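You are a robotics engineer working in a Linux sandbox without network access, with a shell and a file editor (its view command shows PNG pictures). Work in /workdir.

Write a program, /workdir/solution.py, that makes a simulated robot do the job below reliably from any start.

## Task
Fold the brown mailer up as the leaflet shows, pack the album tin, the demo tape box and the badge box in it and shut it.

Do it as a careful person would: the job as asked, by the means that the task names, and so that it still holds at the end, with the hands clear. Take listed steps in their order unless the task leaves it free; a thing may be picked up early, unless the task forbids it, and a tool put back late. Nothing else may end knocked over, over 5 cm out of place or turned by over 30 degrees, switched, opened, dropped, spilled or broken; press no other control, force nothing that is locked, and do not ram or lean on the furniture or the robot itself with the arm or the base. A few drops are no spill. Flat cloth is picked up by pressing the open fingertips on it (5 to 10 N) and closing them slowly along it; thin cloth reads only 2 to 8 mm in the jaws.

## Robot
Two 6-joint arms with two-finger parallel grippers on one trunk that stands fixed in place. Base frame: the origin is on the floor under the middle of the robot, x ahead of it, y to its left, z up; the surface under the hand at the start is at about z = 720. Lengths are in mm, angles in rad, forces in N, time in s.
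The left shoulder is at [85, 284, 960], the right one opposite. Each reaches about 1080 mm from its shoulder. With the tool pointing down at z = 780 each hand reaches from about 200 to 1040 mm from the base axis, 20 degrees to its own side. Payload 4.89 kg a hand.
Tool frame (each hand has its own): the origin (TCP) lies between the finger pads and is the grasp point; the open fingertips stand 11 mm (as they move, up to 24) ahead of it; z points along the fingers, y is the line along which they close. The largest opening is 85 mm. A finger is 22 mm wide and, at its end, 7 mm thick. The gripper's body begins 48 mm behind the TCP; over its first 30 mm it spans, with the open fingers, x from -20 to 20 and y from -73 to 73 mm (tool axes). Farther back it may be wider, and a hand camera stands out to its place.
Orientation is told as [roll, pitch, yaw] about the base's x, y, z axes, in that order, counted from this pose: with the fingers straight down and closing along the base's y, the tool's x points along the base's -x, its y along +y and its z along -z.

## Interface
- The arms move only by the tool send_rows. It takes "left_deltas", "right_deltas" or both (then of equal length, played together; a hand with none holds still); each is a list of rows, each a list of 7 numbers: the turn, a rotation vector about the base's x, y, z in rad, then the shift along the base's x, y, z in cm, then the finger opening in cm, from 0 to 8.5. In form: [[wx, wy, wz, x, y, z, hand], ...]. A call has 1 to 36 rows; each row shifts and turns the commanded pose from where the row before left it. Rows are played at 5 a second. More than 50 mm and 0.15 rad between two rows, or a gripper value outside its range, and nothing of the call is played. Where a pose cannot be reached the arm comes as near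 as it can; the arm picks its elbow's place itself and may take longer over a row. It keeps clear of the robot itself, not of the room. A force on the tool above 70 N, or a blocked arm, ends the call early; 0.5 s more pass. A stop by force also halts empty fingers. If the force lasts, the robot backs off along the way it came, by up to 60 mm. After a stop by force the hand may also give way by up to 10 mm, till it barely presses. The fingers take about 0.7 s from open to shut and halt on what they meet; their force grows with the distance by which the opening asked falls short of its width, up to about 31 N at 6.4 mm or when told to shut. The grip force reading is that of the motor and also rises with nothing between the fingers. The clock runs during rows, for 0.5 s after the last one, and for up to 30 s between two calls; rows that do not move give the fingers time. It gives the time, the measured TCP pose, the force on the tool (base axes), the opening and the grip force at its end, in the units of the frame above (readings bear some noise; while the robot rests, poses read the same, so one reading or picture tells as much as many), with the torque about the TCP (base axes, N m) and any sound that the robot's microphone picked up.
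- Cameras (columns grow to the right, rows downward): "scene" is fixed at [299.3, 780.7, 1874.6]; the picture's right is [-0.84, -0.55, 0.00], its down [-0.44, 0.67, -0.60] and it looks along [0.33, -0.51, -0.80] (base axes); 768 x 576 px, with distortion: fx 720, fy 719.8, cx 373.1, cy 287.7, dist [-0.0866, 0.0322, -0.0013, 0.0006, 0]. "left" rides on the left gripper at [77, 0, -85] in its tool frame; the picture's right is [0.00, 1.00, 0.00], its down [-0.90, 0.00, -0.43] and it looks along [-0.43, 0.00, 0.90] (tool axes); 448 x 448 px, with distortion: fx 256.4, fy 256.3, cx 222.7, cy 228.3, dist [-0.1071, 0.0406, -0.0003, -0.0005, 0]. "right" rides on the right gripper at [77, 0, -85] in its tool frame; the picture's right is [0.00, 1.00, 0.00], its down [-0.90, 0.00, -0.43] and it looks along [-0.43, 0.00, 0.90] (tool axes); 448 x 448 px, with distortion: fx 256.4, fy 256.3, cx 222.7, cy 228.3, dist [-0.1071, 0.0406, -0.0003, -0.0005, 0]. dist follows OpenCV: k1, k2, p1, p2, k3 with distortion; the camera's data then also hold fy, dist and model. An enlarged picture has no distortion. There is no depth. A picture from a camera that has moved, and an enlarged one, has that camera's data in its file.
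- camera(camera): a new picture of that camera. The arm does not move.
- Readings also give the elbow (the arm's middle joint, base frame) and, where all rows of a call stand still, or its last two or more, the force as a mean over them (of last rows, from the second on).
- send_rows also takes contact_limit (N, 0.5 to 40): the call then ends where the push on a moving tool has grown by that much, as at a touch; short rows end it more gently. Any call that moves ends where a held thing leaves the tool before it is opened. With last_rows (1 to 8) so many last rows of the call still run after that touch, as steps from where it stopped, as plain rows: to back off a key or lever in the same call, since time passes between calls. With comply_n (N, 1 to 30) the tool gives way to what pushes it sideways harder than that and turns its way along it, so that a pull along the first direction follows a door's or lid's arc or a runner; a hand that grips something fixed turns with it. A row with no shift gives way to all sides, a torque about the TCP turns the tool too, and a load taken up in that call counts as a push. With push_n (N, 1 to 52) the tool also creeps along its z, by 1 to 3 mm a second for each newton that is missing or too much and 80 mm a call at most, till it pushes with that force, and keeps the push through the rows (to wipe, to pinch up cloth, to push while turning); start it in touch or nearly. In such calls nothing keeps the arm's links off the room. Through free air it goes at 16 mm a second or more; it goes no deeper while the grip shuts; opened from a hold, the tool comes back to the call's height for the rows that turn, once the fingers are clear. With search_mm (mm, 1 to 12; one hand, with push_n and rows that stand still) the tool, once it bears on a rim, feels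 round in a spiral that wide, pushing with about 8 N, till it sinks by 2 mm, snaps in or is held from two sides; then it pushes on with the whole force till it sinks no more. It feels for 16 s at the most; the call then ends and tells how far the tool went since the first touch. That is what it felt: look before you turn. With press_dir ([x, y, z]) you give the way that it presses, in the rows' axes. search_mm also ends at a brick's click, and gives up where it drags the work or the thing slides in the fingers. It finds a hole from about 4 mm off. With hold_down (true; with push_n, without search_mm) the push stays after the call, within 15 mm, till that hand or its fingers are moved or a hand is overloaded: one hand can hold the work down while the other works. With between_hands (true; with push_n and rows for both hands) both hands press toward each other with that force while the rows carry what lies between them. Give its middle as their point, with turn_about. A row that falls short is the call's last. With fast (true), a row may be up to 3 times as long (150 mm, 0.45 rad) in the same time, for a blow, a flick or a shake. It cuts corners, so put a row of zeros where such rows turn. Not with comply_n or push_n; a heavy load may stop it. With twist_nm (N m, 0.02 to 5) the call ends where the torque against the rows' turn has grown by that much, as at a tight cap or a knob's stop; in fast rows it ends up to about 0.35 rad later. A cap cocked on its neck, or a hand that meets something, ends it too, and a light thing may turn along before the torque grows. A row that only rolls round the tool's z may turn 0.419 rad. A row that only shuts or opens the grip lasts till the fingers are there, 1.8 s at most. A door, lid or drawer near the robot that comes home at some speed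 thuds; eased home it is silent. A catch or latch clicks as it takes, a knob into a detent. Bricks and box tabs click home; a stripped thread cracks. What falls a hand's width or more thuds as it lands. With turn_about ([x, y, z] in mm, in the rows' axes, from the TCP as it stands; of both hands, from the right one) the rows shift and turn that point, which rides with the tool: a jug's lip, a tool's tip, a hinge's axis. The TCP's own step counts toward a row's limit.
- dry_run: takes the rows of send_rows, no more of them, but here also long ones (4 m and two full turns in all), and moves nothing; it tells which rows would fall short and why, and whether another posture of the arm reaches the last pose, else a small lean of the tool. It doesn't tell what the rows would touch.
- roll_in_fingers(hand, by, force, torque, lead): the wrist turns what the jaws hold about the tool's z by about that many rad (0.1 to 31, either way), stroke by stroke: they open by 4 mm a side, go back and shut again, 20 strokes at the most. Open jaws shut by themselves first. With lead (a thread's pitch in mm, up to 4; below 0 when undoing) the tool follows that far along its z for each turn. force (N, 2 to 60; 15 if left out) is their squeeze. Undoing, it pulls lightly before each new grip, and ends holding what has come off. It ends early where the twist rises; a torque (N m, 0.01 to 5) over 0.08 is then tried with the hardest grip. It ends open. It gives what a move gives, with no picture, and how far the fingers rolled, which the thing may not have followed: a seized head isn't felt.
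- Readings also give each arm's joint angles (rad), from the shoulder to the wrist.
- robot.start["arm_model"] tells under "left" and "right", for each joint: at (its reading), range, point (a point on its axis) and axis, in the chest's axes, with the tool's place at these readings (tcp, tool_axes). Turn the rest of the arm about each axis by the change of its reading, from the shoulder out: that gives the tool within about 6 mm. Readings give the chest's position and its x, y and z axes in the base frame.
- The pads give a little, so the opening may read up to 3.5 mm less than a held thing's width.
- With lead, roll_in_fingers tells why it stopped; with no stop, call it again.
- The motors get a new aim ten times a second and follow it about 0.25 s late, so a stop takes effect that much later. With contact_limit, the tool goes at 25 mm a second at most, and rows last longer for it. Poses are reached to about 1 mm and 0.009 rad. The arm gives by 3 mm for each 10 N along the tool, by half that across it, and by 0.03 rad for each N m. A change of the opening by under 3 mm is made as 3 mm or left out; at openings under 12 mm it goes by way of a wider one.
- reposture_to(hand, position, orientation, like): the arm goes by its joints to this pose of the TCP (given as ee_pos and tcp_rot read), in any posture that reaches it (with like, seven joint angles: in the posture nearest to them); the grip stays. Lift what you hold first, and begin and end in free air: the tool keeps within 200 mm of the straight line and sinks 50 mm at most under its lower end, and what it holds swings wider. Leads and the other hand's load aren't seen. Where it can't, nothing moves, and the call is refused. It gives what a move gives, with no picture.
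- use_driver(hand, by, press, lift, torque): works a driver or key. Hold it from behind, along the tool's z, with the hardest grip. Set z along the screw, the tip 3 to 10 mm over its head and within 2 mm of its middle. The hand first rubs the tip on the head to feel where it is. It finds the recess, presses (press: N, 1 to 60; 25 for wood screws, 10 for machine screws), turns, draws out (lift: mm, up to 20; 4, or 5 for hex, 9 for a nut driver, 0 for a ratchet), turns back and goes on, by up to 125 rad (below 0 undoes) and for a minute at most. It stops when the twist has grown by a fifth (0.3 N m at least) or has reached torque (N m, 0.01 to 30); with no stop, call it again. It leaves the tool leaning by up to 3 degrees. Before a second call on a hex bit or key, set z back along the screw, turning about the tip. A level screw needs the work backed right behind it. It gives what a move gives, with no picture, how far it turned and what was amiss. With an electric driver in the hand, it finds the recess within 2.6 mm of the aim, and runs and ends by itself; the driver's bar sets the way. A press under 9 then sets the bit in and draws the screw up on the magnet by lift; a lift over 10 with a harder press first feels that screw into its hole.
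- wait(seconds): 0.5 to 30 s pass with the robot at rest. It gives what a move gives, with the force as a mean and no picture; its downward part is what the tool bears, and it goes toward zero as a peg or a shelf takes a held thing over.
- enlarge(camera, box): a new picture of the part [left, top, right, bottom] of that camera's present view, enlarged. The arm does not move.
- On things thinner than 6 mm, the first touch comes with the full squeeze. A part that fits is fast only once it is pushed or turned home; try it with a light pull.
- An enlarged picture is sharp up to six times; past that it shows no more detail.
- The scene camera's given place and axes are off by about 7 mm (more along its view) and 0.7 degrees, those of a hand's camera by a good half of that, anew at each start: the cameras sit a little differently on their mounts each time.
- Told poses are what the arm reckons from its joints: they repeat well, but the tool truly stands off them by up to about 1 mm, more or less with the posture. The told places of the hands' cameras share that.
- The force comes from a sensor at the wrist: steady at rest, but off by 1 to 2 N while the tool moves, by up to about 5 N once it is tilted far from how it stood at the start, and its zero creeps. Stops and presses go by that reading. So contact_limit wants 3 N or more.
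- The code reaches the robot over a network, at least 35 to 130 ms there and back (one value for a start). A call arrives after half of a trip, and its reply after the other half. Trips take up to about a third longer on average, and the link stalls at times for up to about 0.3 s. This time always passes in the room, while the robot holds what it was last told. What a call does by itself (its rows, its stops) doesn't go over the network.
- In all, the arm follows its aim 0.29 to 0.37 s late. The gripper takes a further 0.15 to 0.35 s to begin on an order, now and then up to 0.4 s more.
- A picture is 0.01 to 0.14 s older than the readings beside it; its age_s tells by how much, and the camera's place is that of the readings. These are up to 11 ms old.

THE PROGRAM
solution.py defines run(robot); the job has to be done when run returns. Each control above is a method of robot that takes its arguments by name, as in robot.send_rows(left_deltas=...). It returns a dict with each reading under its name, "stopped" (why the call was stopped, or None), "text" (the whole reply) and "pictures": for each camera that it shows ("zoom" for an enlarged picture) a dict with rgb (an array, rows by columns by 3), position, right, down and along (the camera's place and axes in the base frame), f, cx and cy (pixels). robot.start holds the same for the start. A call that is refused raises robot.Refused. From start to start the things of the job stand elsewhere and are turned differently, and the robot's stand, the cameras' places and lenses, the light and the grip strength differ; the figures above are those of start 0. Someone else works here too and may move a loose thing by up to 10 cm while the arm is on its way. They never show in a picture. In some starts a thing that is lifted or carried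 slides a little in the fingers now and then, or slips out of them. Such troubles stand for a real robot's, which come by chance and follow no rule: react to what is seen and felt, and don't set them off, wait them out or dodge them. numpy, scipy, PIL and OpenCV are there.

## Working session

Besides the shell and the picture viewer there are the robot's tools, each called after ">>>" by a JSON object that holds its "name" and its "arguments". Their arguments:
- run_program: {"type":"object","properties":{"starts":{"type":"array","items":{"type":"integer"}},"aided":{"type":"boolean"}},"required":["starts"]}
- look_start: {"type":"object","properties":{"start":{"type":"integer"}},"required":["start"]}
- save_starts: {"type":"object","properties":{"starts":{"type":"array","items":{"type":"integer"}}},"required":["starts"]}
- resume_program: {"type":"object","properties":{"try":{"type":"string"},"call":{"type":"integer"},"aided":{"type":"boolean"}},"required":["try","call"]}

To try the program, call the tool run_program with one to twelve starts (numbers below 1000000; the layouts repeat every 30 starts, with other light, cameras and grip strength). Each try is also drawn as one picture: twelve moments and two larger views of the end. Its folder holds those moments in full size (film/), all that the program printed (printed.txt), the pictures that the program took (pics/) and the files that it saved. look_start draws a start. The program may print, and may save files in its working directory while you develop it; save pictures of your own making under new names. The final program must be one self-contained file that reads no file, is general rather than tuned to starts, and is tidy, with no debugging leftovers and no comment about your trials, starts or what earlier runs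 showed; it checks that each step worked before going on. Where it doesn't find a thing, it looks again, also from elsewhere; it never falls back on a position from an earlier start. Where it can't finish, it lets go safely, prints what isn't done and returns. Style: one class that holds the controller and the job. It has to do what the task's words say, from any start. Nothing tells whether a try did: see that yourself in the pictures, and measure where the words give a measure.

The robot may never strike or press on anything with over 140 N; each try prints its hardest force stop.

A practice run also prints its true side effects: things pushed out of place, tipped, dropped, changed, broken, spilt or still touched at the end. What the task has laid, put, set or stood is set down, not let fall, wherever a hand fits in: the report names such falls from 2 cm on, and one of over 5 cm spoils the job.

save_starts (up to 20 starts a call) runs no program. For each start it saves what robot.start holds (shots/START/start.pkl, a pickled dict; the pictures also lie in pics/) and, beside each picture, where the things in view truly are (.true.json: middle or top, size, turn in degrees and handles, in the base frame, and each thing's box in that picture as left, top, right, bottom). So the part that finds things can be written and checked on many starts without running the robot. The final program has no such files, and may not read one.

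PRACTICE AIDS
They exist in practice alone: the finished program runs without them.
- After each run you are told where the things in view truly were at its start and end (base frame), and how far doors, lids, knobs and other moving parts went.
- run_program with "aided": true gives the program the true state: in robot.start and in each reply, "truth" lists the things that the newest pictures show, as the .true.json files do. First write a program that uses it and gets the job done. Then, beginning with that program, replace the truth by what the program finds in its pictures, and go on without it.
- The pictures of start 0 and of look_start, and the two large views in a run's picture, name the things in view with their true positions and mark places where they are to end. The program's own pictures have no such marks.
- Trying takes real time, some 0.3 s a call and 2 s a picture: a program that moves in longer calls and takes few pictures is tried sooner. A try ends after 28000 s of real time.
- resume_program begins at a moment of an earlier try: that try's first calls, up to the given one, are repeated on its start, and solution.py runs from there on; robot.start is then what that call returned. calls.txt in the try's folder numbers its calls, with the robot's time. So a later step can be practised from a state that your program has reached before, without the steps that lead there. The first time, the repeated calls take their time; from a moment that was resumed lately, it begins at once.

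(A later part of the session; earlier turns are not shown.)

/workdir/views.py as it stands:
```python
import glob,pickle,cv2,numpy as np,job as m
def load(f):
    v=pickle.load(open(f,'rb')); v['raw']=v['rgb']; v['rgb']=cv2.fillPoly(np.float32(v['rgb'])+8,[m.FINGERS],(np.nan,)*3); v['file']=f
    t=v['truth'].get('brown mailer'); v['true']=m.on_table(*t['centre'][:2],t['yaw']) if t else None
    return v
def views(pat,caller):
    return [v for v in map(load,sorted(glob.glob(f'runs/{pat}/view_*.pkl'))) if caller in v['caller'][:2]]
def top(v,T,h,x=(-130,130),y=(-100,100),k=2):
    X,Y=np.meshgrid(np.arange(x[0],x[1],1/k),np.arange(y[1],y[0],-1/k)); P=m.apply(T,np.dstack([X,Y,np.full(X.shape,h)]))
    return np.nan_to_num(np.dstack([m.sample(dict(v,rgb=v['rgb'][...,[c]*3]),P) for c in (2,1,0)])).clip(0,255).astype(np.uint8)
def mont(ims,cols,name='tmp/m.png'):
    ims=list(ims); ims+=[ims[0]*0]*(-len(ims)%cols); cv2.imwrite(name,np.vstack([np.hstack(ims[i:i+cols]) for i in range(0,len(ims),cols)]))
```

>>> {"name": "run_program", "arguments": {"starts": [61,62,63,65,68,69,70], "aided": true}}

```text
start 61: the program ran to its end; ended at 540 s after 255 calls; force stops 0; side effects: band album was dropped, not set down; album tin was let fall 8 cm into its place; picture: runs/056_start61/film.png
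truly, at the start (base frame, mm): brown mailer middle [702.0, 146.0, 721.0], turned -74.0 degrees; album tin middle [628.0, -320.0, 728.0], turned 76.0 degrees; brown mailer inside top [706.0, 147.0, 723.0], turned -74.0 degrees; demo tape box middle [833.0, -222.0, 728.0], turned 51.0 degrees; badge box middle [653.0, -194.0, 728.0], turned 57.0 degrees; red-dot key middle [678.0, -405.0, 730.0], turned -87.0 degrees; black-dot key middle [673.0, -470.0, 730.0], turned -92.0 degrees; brown mailer left wall top middle [655.0, 309.0, 721.0], turned to 0.0 degrees (shut 90.0, open 0.0); brown mailer left outer wall middle [666.0, 270.0, 721.0], turned to 0.0 degrees (shut 90.0, open 0.0); brown mailer left inner wall middle [644.0, 346.0, 721.0], turned to 0.0 degrees (shut 90.0, open 0.0); brown mailer left back ear middle [762.0, 285.0, 721.0], turned to 0.0 degrees (shut 90.0, open 0.0); sharp key middle [643.0, -550.0, 736.0], turned -87.0 degrees; brown mailer left front ear middle [577.0, 232.0, 721.0], turned to -0.0 degrees (shut 90.0, open 0.0); brown mailer left lid wing middle [859.0, 305.0, 721.0], turned to 0.0 degrees (shut 90.0, open 0.0); sharp key middle [643.0, -600.0, 736.0], turned -92.0 degrees; brown mailer back wall middle [796.0, 173.0, 721.0], turned to -0.0 degrees (shut 90.0, open 0.0)
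truly, at the end (base frame, mm): brown mailer middle [642.0, 252.0, 721.0], turned -90.0 degrees; album tin middle [593.0, 138.0, 748.0], turned -12.0 degrees; brown mailer inside top [646.0, 252.0, 723.0], turned -90.0 degrees; demo tape box middle [833.0, -222.0, 728.0], turned 51.0 degrees; badge box middle [653.0, -194.0, 728.0], turned 57.0 degrees; brown mailer tuck flap middle [738.0, 252.0, 943.0], turned to 0.0 degrees (shut 90.0, open 0.0); brown mailer right lid wing middle [718.0, 142.0, 853.0], turned to -1.2 degrees (shut 90.0, open 0.0); brown mailer right wall top middle [641.0, 162.0, 795.0], turned to 86.1 degrees (shut 90.0, open 0.0); brown mailer right outer wall middle [641.0, 159.0, 758.0], turned to 89.6 degrees (shut 90.0, open 0.0); brown mailer right front ear middle [607.0, 162.0, 757.0], turned to 89.5 degrees (shut 90.0, open 0.0); brown mailer right inner wall middle [641.0, 166.0, 759.0], turned to 93.3 degrees (shut 90.0, open 0.0); brown mailer lid middle [718.0, 252.0, 853.0], turned to -12.5 degrees (shut 90.0, open 0.0); brown mailer left lid wing middle [718.0, 361.0, 853.0], turned to 0.0 degrees (shut 90.0, open 0.0); brown mailer front wall middle [580.0, 252.0, 758.0], turned to 89.1 degrees (shut 90.0, open 0.0); brown mailer back wall middle [704.0, 252.0, 758.0], turned to 89.4 degrees (shut 90.0, open 0.0); brown mailer left wall top middle [642.0, 342.0, 795.0], turned to 89.8 degrees (shut 90.0, open 0.0)
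truly, parts that move: brown mailer left wall top turns from 90 (shut) to 0 (open) degrees: 0 at the start, 0 to 99.5 on the way, 89.8 at the end; brown mailer left outer wall turns from 90 (shut) to 0 (open) degrees: 0 at the start, 0 to 90.3 on the way, 89.6 at the end; brown mailer left inner wall turns from 90 (shut) to 0 (open) degrees: 0 at the start, 0 to 100.4 on the way, 89.6 at the end; brown mailer left back ear turns from 90 (shut) to 0 (open) degrees: 0 at the start, -2.1 to 172 on the way, 89.5 at the end; brown mailer left front ear turns from 90 (shut) to 0 (open) degrees: -0 at the start, -78.8 to 171 on the way, 89.5 at the end; brown mailer left lid wing turns from 90 (shut) to 0 (open) degrees: 0 at the start, -0.4 to 0.5 on the way, 0 at the end; brown mailer back wall turns from 90 (shut) to 0 (open) degrees: -0 at the start, -0 to 137.3 on the way, 89.4 at the end; brown mailer front wall turns from 90 (shut) to 0 (open) degrees: 0 at the start, 0 to 161.7 on the way, 89.1 at the end
drop (115, 0)
Stopped: the album tin cannot be gripped. Not done: packing, the lid's flap and wings, shutting the lid.

start 62: the program ran to its end; ended at 760 s after 372 calls; force stops 0; side effects: band album was dropped, not set down; album tin was let fall 7 cm into its place; picture: runs/056_start62/film.png
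truly, at the start (base frame, mm): brown mailer middle [718.0, 122.0, 721.0], turned -77.0 degrees; album tin middle [668.0, -172.0, 728.0], turned 34.0 degrees; brown mailer inside top [722.0, 123.0, 723.0], turned -77.0 degrees; demo tape box middle [915.0, -23.0, 728.0], turned 175.0 degrees; badge box middle [886.0, -139.0, 728.0], turned 17.0 degrees; brown mailer left front ear middle [598.0, 216.0, 721.0], turned to -0.0 degrees (shut 90.0, open 0.0); brown mailer left wall top middle [681.0, 288.0, 721.0], turned to 0.0 degrees (shut 90.0, open 0.0); brown mailer left inner wall middle [672.0, 326.0, 721.0], turned to 0.0 degrees (shut 90.0, open 0.0); brown mailer left outer wall middle [690.0, 249.0, 721.0], turned to 0.0 degrees (shut 90.0, open 0.0); red-dot key middle [728.0, -255.0, 730.0], turned -87.0 degrees; brown mailer front wall middle [622.0, 101.0, 721.0], turned to 0.0 degrees (shut 90.0, open 0.0); black-dot key middle [723.0, -320.0, 730.0], turned -92.0 degrees; brown mailer left back ear middle [787.0, 258.0, 721.0], turned to 0.0 degrees (shut 90.0, open 0.0); sharp key middle [693.0, -400.0, 736.0], turned -87.0 degrees; brown mailer right inner wall middle [763.0, -82.0, 721.0], turned to 0.0 degrees (shut 90.0, open 0.0); brown mailer right front ear middle [649.0, -14.0, 721.0], turned to -0.0 degrees (shut 90.0, open 0.0)
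truly, at the end (base frame, mm): brown mailer middle [678.0, 216.0, 721.0], turned -90.0 degrees; album tin middle [647.0, 44.0, 728.0], turned 12.0 degrees; brown mailer inside top [682.0, 216.0, 723.0], turned -90.0 degrees; demo tape box middle [915.0, -23.0, 728.0], turned 175.0 degrees; badge box middle [886.0, -139.0, 728.0], turned 17.0 degrees; brown mailer tuck flap middle [770.0, 216.0, 944.0], turned to -0.0 degrees (shut 90.0, open 0.0); brown mailer right lid wing middle [752.0, 107.0, 853.0], turned to -1.2 degrees (shut 90.0, open 0.0); brown mailer right wall top middle [677.0, 126.0, 795.0], turned to 87.1 degrees (shut 90.0, open 0.0); brown mailer right outer wall middle [677.0, 123.0, 758.0], turned to 89.6 degrees (shut 90.0, open 0.0); brown mailer right front ear middle [643.0, 126.0, 757.0], turned to 89.5 degrees (shut 90.0, open 0.0); brown mailer right inner wall middle [677.0, 130.0, 759.0], turned to 92.4 degrees (shut 90.0, open 0.0); brown mailer right back ear middle [712.0, 126.0, 757.0], turned to 89.5 degrees (shut 90.0, open 0.0); brown mailer lid middle [752.0, 216.0, 853.0], turned to -10.7 degrees (shut 90.0, open 0.0); brown mailer left lid wing middle [752.0, 326.0, 853.0], turned to -0.2 degrees (shut 90.0, open 0.0); brown mailer front wall middle [615.0, 216.0, 758.0], turned to 89.1 degrees (shut 90.0, open 0.0); brown mailer back wall middle [739.0, 216.0, 758.0], turned to 89.3 degrees (shut 90.0, open 0.0)
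truly, parts that move: brown mailer left front ear turns from 90 (shut) to 0 (open) degrees: -0 at the start, -78.8 to 168.1 on the way, 89.5 at the end; brown mailer left wall top turns from 90 (shut) to 0 (open) degrees: 0 at the start, 0 to 99.6 on the way, 89.6 at the end; brown mailer left inner wall turns from 90 (shut) to 0 (open) degrees: 0 at the start, 0 to 109.8 on the way, 89.9 at the end; brown mailer left outer wall turns from 90 (shut) to 0 (open) degrees: 0 at the start, 0 to 90.3 on the way, 89.6 at the end; brown mailer front wall turns from 90 (shut) to 0 (open) degrees: 0 at the start, 0 to 161.9 on the way, 89.1 at the end; brown mailer left back ear turns from 90 (shut) to 0 (open) degrees: 0 at the start, -1.1 to 172 on the way, 89.5 at the end; brown mailer right inner wall turns from 90 (shut) to 0 (open) degrees: 0 at the start, 0 to 109.6 on the way, 92.4 at the end; brown mailer right front ear turns from 90 (shut) to 0 (open) degrees: -0 at the start, -78.8 to 168.8 on the way, 89.5 at the end
drop (92, 0)
Stopped: the album tin cannot be gripped. Not done: packing, the lid's flap and wings, shutting the lid.

start 63: the program ran to its end; ended at 375 s after 180 calls; force stops 0; side effects: band album was dropped, not set down; album tin was let fall 9 cm into its place; picture: runs/056_start63/film.png
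truly, at the start (base frame, mm): brown mailer middle [693.0, 250.0, 721.0], turned -86.0 degrees; album tin middle [687.0, -98.0, 728.0], turned 117.0 degrees; brown mailer inside top [697.0, 250.0, 723.0], turned -86.0 degrees; demo tape box middle [878.0, -47.0, 728.0], turned -122.0 degrees; badge box middle [793.0, -59.0, 728.0], turned -85.0 degrees; brown mailer left front ear middle [588.0, 360.0, 721.0], turned to -0.0 degrees (shut 90.0, open 0.0); brown mailer left wall top middle [680.0, 419.0, 721.0], turned to 0.0 degrees (shut 90.0, open 0.0); brown mailer left outer wall middle [683.0, 380.0, 721.0], turned to 0.0 degrees (shut 90.0, open 0.0); brown mailer left inner wall middle [677.0, 458.0, 721.0], turned to 0.0 degrees (shut 90.0, open 0.0); brown mailer front wall middle [596.0, 242.0, 721.0], turned to 0.0 degrees (shut 90.0, open 0.0); brown mailer left back ear middle [780.0, 375.0, 721.0], turned to 0.0 degrees (shut 90.0, open 0.0); red-dot key middle [678.0, -255.0, 730.0], turned -87.0 degrees; brown mailer back wall middle [791.0, 258.0, 721.0], turned to -0.0 degrees (shut 90.0, open 0.0); brown mailer right inner wall middle [710.0, 41.0, 721.0], turned to 0.0 degrees (shut 90.0, open 0.0); black-dot key middle [673.0, -320.0, 730.0], turned -92.0 degrees; brown mailer right front ear middle [606.0, 125.0, 721.0], turned to -0.0 degrees (shut 90.0, open 0.0)
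truly, at the end (base frame, mm): brown mailer middle [645.0, 251.0, 721.0], turned -90.0 degrees; album tin middle [639.0, 207.0, 731.0], turned 177.0 degrees; brown mailer inside top [649.0, 251.0, 723.0], turned -90.0 degrees; demo tape box middle [878.0, -47.0, 728.0], turned -122.0 degrees; badge box middle [793.0, -59.0, 728.0], turned -85.0 degrees; brown mailer tuck flap middle [741.0, 251.0, 943.0], turned to -0.0 degrees (shut 90.0, open 0.0); brown mailer lid middle [721.0, 251.0, 853.0], turned to -12.1 degrees (shut 90.0, open 0.0); brown mailer right lid wing middle [721.0, 141.0, 853.0], turned to -1.2 degrees (shut 90.0, open 0.0); brown mailer left lid wing middle [721.0, 360.0, 853.0], turned to -1.0 degrees (shut 90.0, open 0.0); brown mailer right wall top middle [645.0, 160.0, 795.0], turned to 85.5 degrees (shut 90.0, open 0.0); brown mailer left wall top middle [645.0, 341.0, 795.0], turned to 88.4 degrees (shut 90.0, open 0.0); brown mailer back wall middle [707.0, 251.0, 758.0], turned to 89.2 degrees (shut 90.0, open 0.0); brown mailer right inner wall middle [645.0, 164.0, 759.0], turned to 94.0 degrees (shut 90.0, open 0.0); brown mailer right back ear middle [679.0, 161.0, 757.0], turned to 89.5 degrees (shut 90.0, open 0.0); brown mailer left back ear middle [679.0, 341.0, 757.0], turned to 89.5 degrees (shut 90.0, open 0.0); brown mailer left inner wall middle [645.0, 337.0, 759.0], turned to 91.1 degrees (shut 90.0, open 0.0)
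truly, parts that move: brown mailer left front ear turns from 90 (shut) to 0 (open) degrees: -0 at the start, -78.8 to 169.3 on the way, 89.5 at the end; brown mailer left wall top turns from 90 (shut) to 0 (open) degrees: 0 at the start, 0 to 99.5 on the way, 88.4 at the end; brown mailer left outer wall turns from 90 (shut) to 0 (open) degrees: 0 at the start, 0 to 90.3 on the way, 89.6 at the end; brown mailer left inner wall turns from 90 (shut) to 0 (open) degrees: 0 at the start, 0 to 102.6 on the way, 91.1 at the end; brown mailer front wall turns from 90 (shut) to 0 (open) degrees: 0 at the start, 0 to 161.9 on the way, 89.1 at the end; brown mailer left back ear turns from 90 (shut) to 0 (open) degrees: 0 at the start, -1.4 to 172 on the way, 89.5 at the end; brown mailer back wall turns from 90 (shut) to 0 (open) degrees: -0 at the start, -0.1 to 135.9 on the way, 89.2 at the end; brown mailer right inner wall turns from 90 (shut) to 0 (open) degrees: 0 at the start, 0 to 109.8 on the way, 94 at the end
drop (72, 0)
Stopped: the album tin is not to be seen. Not done: packing, the lid's flap and wings, shutting the lid.

start 65: the program ran to its end; ended at 708 s after 318 calls; force stops 0; side effects: band album was dropped, not set down; album tin was let fall 10 cm into its place; picture: runs/056_start65/film.png
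truly, at the start (base frame, mm): brown mailer middle [655.0, 257.0, 721.0], turned -76.0 degrees; album tin middle [661.0, -116.0, 728.0], turned -106.0 degrees; brown mailer inside top [659.0, 258.0, 723.0], turned -76.0 degrees; demo tape box middle [912.0, -58.0, 728.0], turned 14.0 degrees; badge box middle [881.0, 108.0, 728.0], turned 65.0 degrees; red-dot key middle [678.0, -205.0, 730.0], turned -87.0 degrees; brown mailer left back ear middle [719.0, 395.0, 721.0], turned to 0.0 degrees (shut 90.0, open 0.0); brown mailer left outer wall middle [622.0, 383.0, 721.0], turned to 0.0 degrees (shut 90.0, open 0.0); brown mailer left wall top middle [612.0, 422.0, 721.0], turned to 0.0 degrees (shut 90.0, open 0.0); black-dot key middle [673.0, -270.0, 730.0], turned -92.0 degrees; brown mailer back wall middle [750.0, 282.0, 721.0], turned to -0.0 degrees (shut 90.0, open 0.0); brown mailer left inner wall middle [603.0, 460.0, 721.0], turned to 0.0 degrees (shut 90.0, open 0.0); sharp key middle [643.0, -350.0, 736.0], turned -87.0 degrees; brown mailer left lid wing middle [816.0, 412.0, 721.0], turned to 0.0 degrees (shut 90.0, open 0.0); brown mailer left front ear middle [532.0, 347.0, 721.0], turned to -0.0 degrees (shut 90.0, open 0.0); brown mailer lid middle [843.0, 306.0, 721.0], turned to -0.0 degrees (shut 90.0, open 0.0)
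truly, at the end (base frame, mm): brown mailer right wall top middle [658.0, 162.0, 795.0], turned to 85.3 degrees (shut 90.0, open 0.0); brown mailer right front ear middle [624.0, 163.0, 757.0], turned to 89.6 degrees (shut 90.0, open 0.0); brown mailer right outer wall middle [658.0, 158.0, 758.0], turned to 89.6 degrees (shut 90.0, open 0.0); brown mailer right lid wing middle [659.0, 170.0, 767.0], turned to 90.2 degrees (shut 90.0, open 0.0); brown mailer right inner wall middle [659.0, 166.0, 759.0], turned to 94.1 degrees (shut 90.0, open 0.0); brown mailer lid middle [660.0, 252.0, 794.0], turned to 89.4 degrees (shut 90.0, open 0.0); brown mailer left wall top middle [662.0, 342.0, 795.0], turned to 88.2 degrees (shut 90.0, open 0.0); brown mailer back wall middle [721.0, 251.0, 758.0], turned to 90.9 degrees (shut 90.0, open 0.0); brown mailer left lid wing middle [662.0, 334.0, 767.0], turned to 89.6 degrees (shut 90.0, open 0.0); brown mailer tuck flap middle [601.0, 253.0, 761.0], turned to 90.2 degrees (shut 90.0, open 0.0); brown mailer left inner wall middle [662.0, 338.0, 759.0], turned to 91.2 degrees (shut 90.0, open 0.0); brown mailer front wall middle [598.0, 253.0, 758.0], turned to 89.3 degrees (shut 90.0, open 0.0); brown mailer left outer wall middle [662.0, 346.0, 758.0], turned to 89.6 degrees (shut 90.0, open 0.0); red-dot key middle [678.0, -205.0, 730.0], turned -87.0 degrees; black-dot key middle [673.0, -270.0, 730.0], turned -92.0 degrees; purple-dot key middle [848.0, -205.0, 730.0], turned -88.0 degrees
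truly, parts that move: brown mailer left back ear turns from 90 (shut) to 0 (open) degrees: 0 at the start, -1.6 to 172 on the way, 89.6 at the end; brown mailer left outer wall turns from 90 (shut) to 0 (open) degrees: 0 at the start, 0 to 90.3 on the way, 89.6 at the end; brown mailer left wall top turns from 90 (shut) to 0 (open) degrees: 0 at the start, 0 to 99.6 on the way, 88.2 at the end; brown mailer back wall turns from 90 (shut) to 0 (open) degrees: -0 at the start, -0 to 136.4 on the way, 90.9 at the end; brown mailer left inner wall turns from 90 (shut) to 0 (open) degrees: 0 at the start, 0 to 109.8 on the way, 91.2 at the end; brown mailer left lid wing turns from 90 (shut) to 0 (open) degrees: 0 at the start, -0.3 to 172 on the way, 89.6 at the end; brown mailer left front ear turns from 90 (shut) to 0 (open) degrees: -0 at the start, -78.8 to 170.1 on the way, 89.5 at the end; brown mailer lid turns from 90 (shut) to 0 (open) degrees: -0 at the start, -37.2 to 89.4 on the way, 89.4 at the end
drop (45, 0)
The mailer is folded, packed and shut.

start 68: the program ran to its end; ended at 596 s after 257 calls; force stops 0; side effects: band tape was dropped, not set down; demo tape box was let fall 8 cm into its place; picture: runs/056_start68/film.png
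truly, at the start (base frame, mm): brown mailer middle [710.0, 242.0, 721.0], turned -106.0 degrees; album tin middle [749.0, -30.0, 728.0], turned -119.0 degrees; brown mailer inside top [714.0, 241.0, 723.0], turned -106.0 degrees; demo tape box middle [858.0, -44.0, 728.0], turned -73.0 degrees; badge box middle [797.0, -165.0, 728.0], turned -12.0 degrees; red-dot key middle [728.0, -255.0, 730.0], turned -87.0 degrees; black-dot key middle [723.0, -320.0, 730.0], turned -92.0 degrees; brown mailer front wall middle [616.0, 269.0, 721.0], turned to 0.0 degrees (shut 90.0, open 0.0); sharp key middle [693.0, -400.0, 736.0], turned -87.0 degrees; brown mailer right front ear middle [585.0, 155.0, 721.0], turned to -0.0 degrees (shut 90.0, open 0.0); brown mailer left front ear middle [649.0, 381.0, 721.0], turned to -0.0 degrees (shut 90.0, open 0.0); brown mailer right inner wall middle [653.0, 41.0, 721.0], turned to 0.0 degrees (shut 90.0, open 0.0); sharp key middle [693.0, -450.0, 736.0], turned -92.0 degrees; brown mailer right outer wall middle [674.0, 117.0, 721.0], turned to 0.0 degrees (shut 90.0, open 0.0); brown mailer left outer wall middle [746.0, 367.0, 721.0], turned to 0.0 degrees (shut 90.0, open 0.0); brown mailer right wall top middle [664.0, 79.0, 721.0], turned to 0.0 degrees (shut 90.0, open 0.0)
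truly, at the end (base frame, mm): brown mailer right wall top middle [697.0, 123.0, 795.0], turned to 83.1 degrees (shut 90.0, open 0.0); brown mailer right front ear middle [663.0, 124.0, 757.0], turned to 89.6 degrees (shut 90.0, open 0.0); brown mailer right outer wall middle [697.0, 120.0, 758.0], turned to 89.7 degrees (shut 90.0, open 0.0); brown mailer right lid wing middle [698.0, 132.0, 766.0], turned to 90.5 degrees (shut 90.0, open 0.0); brown mailer right inner wall middle [697.0, 127.0, 759.0], turned to 96.3 degrees (shut 90.0, open 0.0); brown mailer lid middle [699.0, 214.0, 794.0], turned to 89.8 degrees (shut 90.0, open 0.0); brown mailer left wall top middle [701.0, 304.0, 795.0], turned to 89.1 degrees (shut 90.0, open 0.0); brown mailer back wall middle [760.0, 212.0, 758.0], turned to 90.9 degrees (shut 90.0, open 0.0); brown mailer left lid wing middle [701.0, 295.0, 766.0], turned to 90.4 degrees (shut 90.0, open 0.0); brown mailer left inner wall middle [701.0, 300.0, 759.0], turned to 90.4 degrees (shut 90.0, open 0.0); brown mailer tuck flap middle [640.0, 215.0, 760.0], turned to 89.9 degrees (shut 90.0, open 0.0); brown mailer front wall middle [637.0, 215.0, 758.0], turned to 89.3 degrees (shut 90.0, open 0.0); brown mailer left outer wall middle [701.0, 307.0, 758.0], turned to 89.6 degrees (shut 90.0, open 0.0); red-dot key middle [728.0, -255.0, 730.0], turned -87.0 degrees; black-dot key middle [723.0, -320.0, 730.0], turned -92.0 degrees; purple-dot key middle [898.0, -255.0, 730.0], turned -88.0 degrees
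truly, parts that move: brown mailer front wall turns from 90 (shut) to 0 (open) degrees: 0 at the start, 0 to 161.8 on the way, 89.3 at the end; brown mailer right front ear turns from 90 (shut) to 0 (open) degrees: -0 at the start, -78.8 to 171.4 on the way, 89.6 at the end; brown mailer left front ear turns from 90 (shut) to 0 (open) degrees: -0 at the start, -78.8 to 172 on the way, 89.5 at the end; brown mailer right inner wall turns from 90 (shut) to 0 (open) degrees: 0 at the start, 0 to 110.4 on the way, 96.3 at the end; brown mailer right outer wall turns from 90 (shut) to 0 (open) degrees: 0 at the start, -0.5 to 90.3 on the way, 89.7 at the end; brown mailer left outer wall turns from 90 (shut) to 0 (open) degrees: 0 at the start, 0 to 90.3 on the way, 89.6 at the end; brown mailer right wall top turns from 90 (shut) to 0 (open) degrees: 0 at the start, 0 to 91.6 on the way, 83.1 at the end; brown mailer back wall turns from 90 (shut) to 0 (open) degrees: -0 at the start, -0.1 to 137.8 on the way, 90.9 at the end
drop (72, 1)
The mailer is folded, packed and shut.

start 69: the program ran to its end; ended at 641 s after 272 calls; force stops 0; side effects: badge box was let fall 5 cm into its place; picture: runs/056_start69/film.png
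truly, at the start (base frame, mm): brown mailer middle [730.0, 238.0, 721.0], turned -70.0 degrees; album tin middle [683.0, -76.0, 728.0], turned -163.0 degrees; brown mailer inside top [734.0, 239.0, 723.0], turned -70.0 degrees; demo tape box middle [841.0, -129.0, 728.0], turned -11.0 degrees; badge box middle [620.0, -199.0, 728.0], turned -103.0 degrees; brown mailer left front ear middle [599.0, 314.0, 721.0], turned to -0.0 degrees (shut 90.0, open 0.0); brown mailer left wall top middle [671.0, 397.0, 721.0], turned to 0.0 degrees (shut 90.0, open 0.0); brown mailer left inner wall middle [658.0, 434.0, 721.0], turned to 0.0 degrees (shut 90.0, open 0.0); brown mailer left outer wall middle [685.0, 360.0, 721.0], turned to 0.0 degrees (shut 90.0, open 0.0); red-dot key middle [678.0, -305.0, 730.0], turned -87.0 degrees; brown mailer front wall middle [638.0, 204.0, 721.0], turned to 0.0 degrees (shut 90.0, open 0.0); brown mailer left back ear middle [780.0, 381.0, 721.0], turned to 0.0 degrees (shut 90.0, open 0.0); black-dot key middle [673.0, -370.0, 730.0], turned -92.0 degrees; trackball ball middle [839.0, -233.0, 744.0], turned 13.0 degrees; odds dish middle [839.0, -233.0, 729.0], turned 24.0 degrees; brown mailer back wall middle [822.0, 272.0, 721.0], turned to -0.0 degrees (shut 90.0, open 0.0)
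truly, at the end (base frame, mm): brown mailer right wall top middle [661.0, 157.0, 795.0], turned to 86.2 degrees (shut 90.0, open 0.0); brown mailer right front ear middle [627.0, 159.0, 757.0], turned to 89.6 degrees (shut 90.0, open 0.0); brown mailer right outer wall middle [661.0, 154.0, 758.0], turned to 89.6 degrees (shut 90.0, open 0.0); brown mailer right lid wing middle [662.0, 166.0, 766.0], turned to 90.7 degrees (shut 90.0, open 0.0); brown mailer right inner wall middle [661.0, 161.0, 759.0], turned to 93.2 degrees (shut 90.0, open 0.0); brown mailer lid middle [665.0, 247.0, 794.0], turned to 89.8 degrees (shut 90.0, open 0.0); brown mailer left wall top middle [668.0, 337.0, 795.0], turned to 89.0 degrees (shut 90.0, open 0.0); brown mailer back wall middle [726.0, 245.0, 758.0], turned to 91.0 degrees (shut 90.0, open 0.0); brown mailer left lid wing middle [669.0, 329.0, 766.0], turned to 90.3 degrees (shut 90.0, open 0.0); brown mailer left inner wall middle [668.0, 334.0, 759.0], turned to 90.5 degrees (shut 90.0, open 0.0); brown mailer tuck flap middle [606.0, 250.0, 760.0], turned to 89.9 degrees (shut 90.0, open 0.0); brown mailer front wall middle [603.0, 250.0, 758.0], turned to 89.3 degrees (shut 90.0, open 0.0); brown mailer left outer wall middle [669.0, 341.0, 758.0], turned to 89.6 degrees (shut 90.0, open 0.0); red-dot key middle [678.0, -305.0, 730.0], turned -87.0 degrees; trackball ball middle [839.0, -233.0, 744.0], turned 13.0 degrees; odds dish middle [839.0, -233.0, 729.0], turned 24.0 degrees
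truly, parts that move: brown mailer left front ear turns from 90 (shut) to 0 (open) degrees: -0 at the start, -78.8 to 168.9 on the way, 89.5 at the end; brown mailer left wall top turns from 90 (shut) to 0 (open) degrees: 0 at the start, 0 to 99.7 on the way, 89 at the end; brown mailer left inner wall turns from 90 (shut) to 0 (open) degrees: 0 at the start, 0 to 104.9 on the way, 90.5 at the end; brown mailer left outer wall turns from 90 (shut) to 0 (open) degrees: 0 at the start, 0 to 90.3 on the way, 89.6 at the end; brown mailer front wall turns from 90 (shut) to 0 (open) degrees: 0 at the start, 0 to 161.9 on the way, 89.3 at the end; brown mailer left back ear turns from 90 (shut) to 0 (open) degrees: 0 at the start, -1.3 to 172 on the way, 89.6 at the end; brown mailer back wall turns from 90 (shut) to 0 (open) degrees: -0 at the start, -0 to 135.5 on the way, 91 at the end; brown mailer right outer wall turns from 90 (shut) to 0 (open) degrees: 0 at the start, 0 to 90.3 on the way, 89.6 at the end
drop (0, 2)
The mailer is folded, packed and shut.

start 70: the program ran to its end; ended at 594 s after 255 calls; force stops 0; side effects: band badges was dropped, not set down; badge box was let fall 7 cm into its place; picture: runs/056_start70/film.png
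truly, at the start (base frame, mm): brown mailer middle [708.0, 174.0, 721.0], turned -68.0 degrees; album tin middle [595.0, -204.0, 728.0], turned -19.0 degrees; brown mailer inside top [712.0, 175.0, 723.0], turned -68.0 degrees; demo tape box middle [703.0, -158.0, 728.0], turned -100.0 degrees; badge box middle [796.0, -238.0, 728.0], turned -170.0 degrees; brown mailer front wall middle [617.0, 138.0, 721.0], turned to 0.0 degrees (shut 90.0, open 0.0); red-dot key middle [628.0, -305.0, 730.0], turned -87.0 degrees; brown mailer left front ear middle [575.0, 248.0, 721.0], turned to -0.0 degrees (shut 90.0, open 0.0); black-dot key middle [623.0, -370.0, 730.0], turned -92.0 degrees; brown mailer left outer wall middle [660.0, 295.0, 721.0], turned to -0.0 degrees (shut 90.0, open 0.0); brown mailer right front ear middle [661.0, 29.0, 721.0], turned to -0.0 degrees (shut 90.0, open 0.0); sharp key middle [593.0, -450.0, 736.0], turned -87.0 degrees; brown mailer left wall top middle [646.0, 332.0, 721.0], turned to 0.0 degrees (shut 90.0, open 0.0); brown mailer left inner wall middle [631.0, 368.0, 721.0], turned to 0.0 degrees (shut 90.0, open 0.0); purple-dot key middle [798.0, -305.0, 730.0], turned -88.0 degrees; brown mailer right outer wall middle [756.0, 53.0, 721.0], turned to 0.0 degrees (shut 90.0, open 0.0)
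truly, at the end (base frame, mm): brown mailer right wall top middle [613.0, 162.0, 795.0], turned to 87.1 degrees (shut 90.0, open 0.0); brown mailer right front ear middle [579.0, 163.0, 757.0], turned to 89.5 degrees (shut 90.0, open 0.0); brown mailer right outer wall middle [613.0, 159.0, 758.0], turned to 89.6 degrees (shut 90.0, open 0.0); brown mailer right lid wing middle [614.0, 171.0, 766.0], turned to 90.7 degrees (shut 90.0, open 0.0); brown mailer right inner wall middle [613.0, 166.0, 759.0], turned to 92.3 degrees (shut 90.0, open 0.0); brown mailer lid middle [616.0, 253.0, 793.0], turned to 90.3 degrees (shut 90.0, open 0.0); brown mailer left wall top middle [618.0, 343.0, 795.0], turned to 88.2 degrees (shut 90.0, open 0.0); brown mailer back wall middle [676.0, 251.0, 758.0], turned to 90.9 degrees (shut 90.0, open 0.0); brown mailer left lid wing middle [619.0, 334.0, 766.0], turned to 90.7 degrees (shut 90.0, open 0.0); brown mailer left inner wall middle [618.0, 339.0, 759.0], turned to 91.2 degrees (shut 90.0, open 0.0); brown mailer tuck flap middle [557.0, 254.0, 759.0], turned to 89.4 degrees (shut 90.0, open 0.0); brown mailer front wall middle [554.0, 254.0, 758.0], turned to 89.3 degrees (shut 90.0, open 0.0); brown mailer left outer wall middle [618.0, 346.0, 758.0], turned to 89.6 degrees (shut 90.0, open 0.0); red-dot key middle [628.0, -305.0, 730.0], turned -87.0 degrees; black-dot key middle [623.0, -370.0, 730.0], turned -92.0 degrees; purple-dot key middle [798.0, -305.0, 730.0], turned -88.0 degrees
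truly, parts that move: brown mailer front wall turns from 90 (shut) to 0 (open) degrees: 0 at the start, 0 to 161.9 on the way, 89.3 at the end; brown mailer left front ear turns from 90 (shut) to 0 (open) degrees: -0 at the start, -78.8 to 169.6 on the way, 89.5 at the end; brown mailer left outer wall turns from 90 (shut) to 0 (open) degrees: -0 at the start, -0 to 90.3 on the way, 89.6 at the end; brown mailer right front ear turns from 90 (shut) to 0 (open) degrees: -0 at the start, -78.8 to 169.8 on the way, 89.5 at the end; brown mailer left wall top turns from 90 (shut) to 0 (open) degrees: 0 at the start, 0 to 99.4 on the way, 88.2 at the end; brown mailer left inner wall turns from 90 (shut) to 0 (open) degrees: 0 at the start, 0 to 107.5 on the way, 91.2 at the end; brown mailer right outer wall turns from 90 (shut) to 0 (open) degrees: 0 at the start, -1.3 to 90.3 on the way, 89.6 at the end; brown mailer back wall turns from 90 (shut) to 0 (open) degrees: 0 at the start, -0.1 to 137.6 on the way, 90.9 at the end
drop (50, 2)
The mailer is folded, packed and shut.
```

```bash
cd /workdir; for s in 61 62 63; do echo == $s; grep -n -A200 DROPPED runs/056_start$s/log.txt | cut -c1-200 | head -60; done; grep -h "see.*\] \[" runs/056_start*/log.txt | cut -c1-250
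```

```text
== 61
66:#150 DROPPED album tin at 115 t342 M[0,0,1],-90,0 album[114,-48,28],-12,72 demo [474,193,8],51,0 badge[446,13,8],57,0 lid=-12
67-   see #156 [642. 253.] [293]/[324] err[0.6,0.0] 0.3
68-   item #166 album tin None
69-   item #177 album tin None
70-   item #188 album tin None
71-   item #199 album tin None
72-   item #210 album tin None
73-   item #221 album tin None
74-   item #232 album tin None
75-   item #243 album tin None
== 62
66:#149 DROPPED album tin at 92 t331 M[2,-0,1],-90,0 album[174,-31,8],12,180 demo [240,237,8],175,0 badge[356,209,8],17,0 lid=-11 F=89
67-   see #155 [678. 217.] [303]/[324] err[1.4,-0.2] 0.2
68-   item #171 album tin None
69-   item #196 album tin None
70-   item #221 album tin None
71-   item #246 album tin None
72-   item #271 album tin None
73-   item #296 album tin None
74-   item #321 album tin None
75-   item #346 album tin None
== 63
66:#150 DROPPED album tin at 72 t319 M[-0,0,1],-90,0 album[44,-6,11],177,180 lid=-12 F=89
67-   see #156 [645. 251.] [288]/[324] err[-0.2,0.3] -0.0
   see #3 [703. 152.] [438]/[452] err[5.7,-2.5] -0.1
   see #18 [702. 146.] [257, 346, 209, 262, 248, 250, 178]/[345, 452, 341, 359, 294, 349, 235] [ 0.1  0.4  0.1 -3.1 -1.5  1.2  0.1 -0.1 -0.3  0.1  0.5  6. ] err[0.0,0.4] -0.1
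   see #26 [702. 146.] [354]/[452] err[-0.2,0.4] -0.0
   see #30 [702. 146.] [96, 91]/[145, 135] err[-0.2,0.4] 0.1
   see #37 [644. 255.] [317]/[447] err[0.6,0.4] 0.3
   see #42 [643. 254.] [143]/[166] err[-0.2,1.2] 0.1
   see #146 [642. 252.] [293]/[324] err[0.3,0.3] 0.2
   see #156 [642. 253.] [293]/[324] err[0.6,0.0] 0.3
   see #3 [715. 121.] [385]/[434] err[-0.3,3.5] 0.6
   see #18 [718. 123.] [236, 299, 245, 243, 256, 249, 156]/[338, 452, 352, 357, 310, 364, 243] [ 0.4 -0.2 -0.   0.8  0.2  0.3  0.5 -0.1 -0.4  0.7  2.6 -5.3] err[0.9,0.1] 0.5
   see #26 [718. 123.] [301]/[452] err[0.6,-0.3] 0.6
   see #30 [718. 123.] [83, 94]/[143, 148] err[0.6,0.3] 0.9
   see #37 [669. 251.] [316]/[448] err[0.9,-0.6] 0.0
   see #42 [667. 250.] [159]/[180] err[-0.1,0.8] -0.0
   see #145 [678. 218.] [307]/[324] err[1.6,-0.3] 0.2
   see #155 [678. 217.] [303]/[324] err[1.4,-0.2] 0.2
   see #3 [686. 249.] [396]/[439] err[-0.3,6.6] -0.2
   see #18 [692. 250.] [254, 351, 273, 302, 274, 307, 187]/[334, 448, 370, 367, 356, 374, 259] [ 0.6 -0.1  0.2  0.4  3.2 -1.6  0.2  0.2  0.2  0.2  0.7 -3.2] err[0.4,0.7] -0.5
   see #26 [692. 250.] [365]/[452] err[0.5,0.5] -0.4
   see #30 [692. 250.] [89, 128]/[143, 145] err[-0.4,1.5] -0.2
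   see #37 [646. 255.] [333]/[452] err[0.5,-0.0] 0.4
   see #42 [645. 254.] [141]/[168] err[-0.8,1.4] 0.3
   see #146 [645. 251.] [292]/[324] err[-0.1,0.4] -0.0
   see #156 [645. 251.] [288]/[324] err[-0.2,0.3] -0.0
   see #3 [655. 252.] [371]/[378] err[-4.3,1.4] -0.2
   see #18 [654. 258.] [222, 328, 239, 240, 257, 233, 101]/[337, 452, 345, 358, 352, 351, 237] [ 0.2 -0.3  0.1  4.3 -1.2 -0.2  0.2 -0.5  0.   1.8 -0.8 -3.5] err[1.4,0.6] -0.5
   see #20 [653. 252.] [429]/[452] err[-4.1,2.9] -0.2
   see #35 [654. 258.] [202, 314, 236, 245, 254, 233, 105]/[334, 448, 345, 355, 351, 344, 234] [ 0.2 -0.3  0.1  4.3 -1.3 -0.2  0.2 -0.5  0.   1.8 -1.  -3.6] err[1.3,0.7] -0.5
   see #37 [653. 252.] [428]/[452] err[-4.3,2.9] -0.2
   see #52 [654. 258.] [210, 315, 244, 232, 254, 239, 118]/[342, 452, 345, 356, 351, 365, 243] [ 0.2 -0.3  0.1  4.3 -1.3 -0.4  0.2 -0.5  0.   1.9 -0.8 -3.8] err[1.5,0.6] -0.5
   see #60 [654. 259.] [320]/[452] err[1.7,0.5] -0.5
   see #64 [654. 258.] [119, 104]/[138, 143] err[1.1,0.5] -0.4
   see #71 [644. 287.] [328]/[450] err[1.2,0.9] -0.4
   see #76 [644. 287.] [148]/[187] err[0.6,0.8] -0.5
   see #181 [642. 252.] [265]/[324] err[0.5,1.1] 0.0
   see #191 [642. 252.] [275]/[324] err[0.5,1.0] 0.0
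   see #214 [642. 253.] [272]/[324] err[0.5,1.1] 0.0
   see #226 [642. 253.] [267]/[324] err[0.5,1.0] 0.0
   see #249 [642. 253.] [269]/[324] err[0.5,0.9] 0.0
   see #261 [642. 252.] [274]/[324] err[0.4,1.1] 0.0
   see #276 [642. 253.] [266]/[324] err[0.9,1.1] 0.1
   see #289 [647. 253.] [252]/[324] err[0.9,1.0] -0.1
   see #302 [657. 253.] [261]/[324] err[0.8,0.5] 0.0
   see #318 [659. 253.] [292]/[324] err[1.1,0.7] -0.0
   see #3 [714. 241.] [400]/[452] err[0.6,-4.0] -0.3
   see #18 [710. 242.] [215, 283, 284, 251, 233, 238, 210]/[331, 440, 398, 370, 353, 345, 281] [-0.1 -0.  -0.2 -0.4 -3.1  0.3  0.3 -0.4 -0.   1.5  1.7  6.1] err[-0.4,0.0] -0.2
   see #26 [710. 242.] [305]/[452] err[-0.1,-0.0] -0.2
   see #30 [710. 242.] [125, 85]/[147, 138] err[-0.0,-0.5] -0.1
   see #37 [666. 249.] [295]/[447] err[-0.5,0.7] -0.3
   see #42 [666. 250.] [135]/[173] err[-0.4,0.8] -0.4
   see #146 [683. 214.] [299]/[324] err[-0.1,0.6] -0.1
   see #158 [683. 214.] [299]/[324] err[-0.1,0.6] -0.0
   see #168 [683. 214.] [302]/[324] err[-0.1,0.7] -0.0
   see #178 [683. 214.] [300]/[324] err[-0.0,0.7] -0.1
   see #188 [684. 214.] [297]/[324] err[-0.3,0.4] -0.1
   see #200 [683. 214.] [297]/[324] err[-0.1,0.8] -0.1
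   see #215 [683. 214.] [304]/[324] err[-0.1,0.8] -0.1
   see #228 [688. 214.] [285]/[324] err[0.0,0.2] -0.2
   see #241 [697. 214.] [273]/[324] err[-0.2,-0.2] -0.5
   see #257 [699. 214.] [293]/[324] err[-0.3,0.3] 0.1
   see #3 [730. 238.] [186]/[418] err[-0.5,-0.1] 0.2
   see #5 [729. 238.] [200]/[339] err[0.1,1.5] -0.8
   see #20 [729. 238.] [223, 327, 254, 246, 249, 252, 169]/[311, 435, 336, 346, 319, 333, 233] [ 0.2 -0.1  0.3 -1.  -1.2 11.6  0.2 -0.  -0.3 -0.2  1.  -2.4] err[0.2,0.7] -0.0
   see #28 [730. 238.] [342]/[441] err[-0.1,0.5] 0.0
   see #32 [729. 238.] [86, 125]/[134, 142] err[-0.1,0.8] 0.1
   see #39 [647. 256.] [311]/[446] err[1.0,0.4] 0.1
   see #44 [646. 254.] [149]/[173] err[-0.7,0.6] -0.1
   see #149 [643. 249.] [305]/[324] err[0.6,-0.1] 0.4
   see #161 [643. 249.] [308]/[324] err[0.9,-0.4] 0.4
   see #171 [643. 249.] [302]/[324] err[0.8,0.0] 0.4
   see #183 [643. 249.] [310]/[324] err[0.8,-0.1] 0.4
   see #205 [643. 249.] [310]/[324] err[0.8,-0.1] 0.5
   see #215 [643. 249.] [306]/[324] err[0.6,-0.0] 0.4
   see #230 [644. 248.] [308]/[324] err[0.3,0.3] -0.1
   see #243 [651. 249.] [285]/[324] err[0.9,0.1] 0.6
   see #256 [663. 249.] [256]/[324] err[0.5,1.0] 0.5
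   see #272 [664. 248.] [296]/[324] err[1.1,0.6] 0.5
   see #3 [710. 170.] [434]/[444] err[-4.1,-0.2] 0.7
   see #18 [709. 173.] [272, 333, 257, 302, 256, 286, 179]/[338, 437, 344, 369, 344, 348, 231] [ 0.1 -0.2  0.   1.5 -1.7  1.4  0.2  0.   0.3  0.2  0.4 -0.4] err[-0.9,-0.6] 0.6
   see #26 [709. 173.] [326]/[441] err[-1.2,-0.2] 0.7
   see #30 [708. 173.] [100, 117]/[144, 140] err[-1.0,0.2] 0.7
   see #37 [596. 254.] [320]/[447] err[-0.2,-1.2] 0.1
   see #42 [596. 253.] [146]/[171] err[-0.7,-1.3] 0.1
   see #144 [594. 253.] [296]/[324] err[-0.7,-1.2] 0.0
   see #156 [595. 253.] [298]/[324] err[-0.7,-1.7] 0.0
   see #166 [595. 253.] [304]/[324] err[-0.7,-1.7] -0.0
   see #178 [594. 253.] [298]/[324] err[-0.5,-1.4] -0.0
   see #188 [594. 253.] [300]/[324] err[-0.6,-1.5] -0.0
   see #198 [595. 253.] [294]/[324] err[-0.6,-1.6] 0.0
   see #213 [595. 253.] [296]/[324] err[0.1,-0.9] 0.4
   see #226 [600. 253.] [278]/[324] err[-0.8,-1.3] 0.5
   see #239 [613. 253.] [267]/[324] err[-0.2,-1.0] 0.4
   see #255 [616. 252.] [303]/[324] err[-0.8,-0.3] -0.2
```

```bash
cd /workdir; ls runs/056_start62 | grep view | tail -42 | head -14 | tr '\n' ' '; python3 - <<'E'
import views,cv2,numpy as np
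fs=['runs/056_start62/view_171.pkl','runs/056_start63/view_156.pkl','runs/056_start61/view_166.pkl','runs/056_start65/view_018.pkl','runs/056_start61/view_156.pkl','runs/056_start69/view_003.pkl']
views.mont([views.load(f)['raw'][...,::-1] for f in fs],3)
E
```

```text
view_276.pkl view_278.pkl view_280.pkl view_282.pkl view_284.pkl view_286.pkl view_288.pkl view_290.pkl view_292.pkl view_296.pkl view_299.pkl view_301.pkl view_303.pkl view_305.pkl 
```

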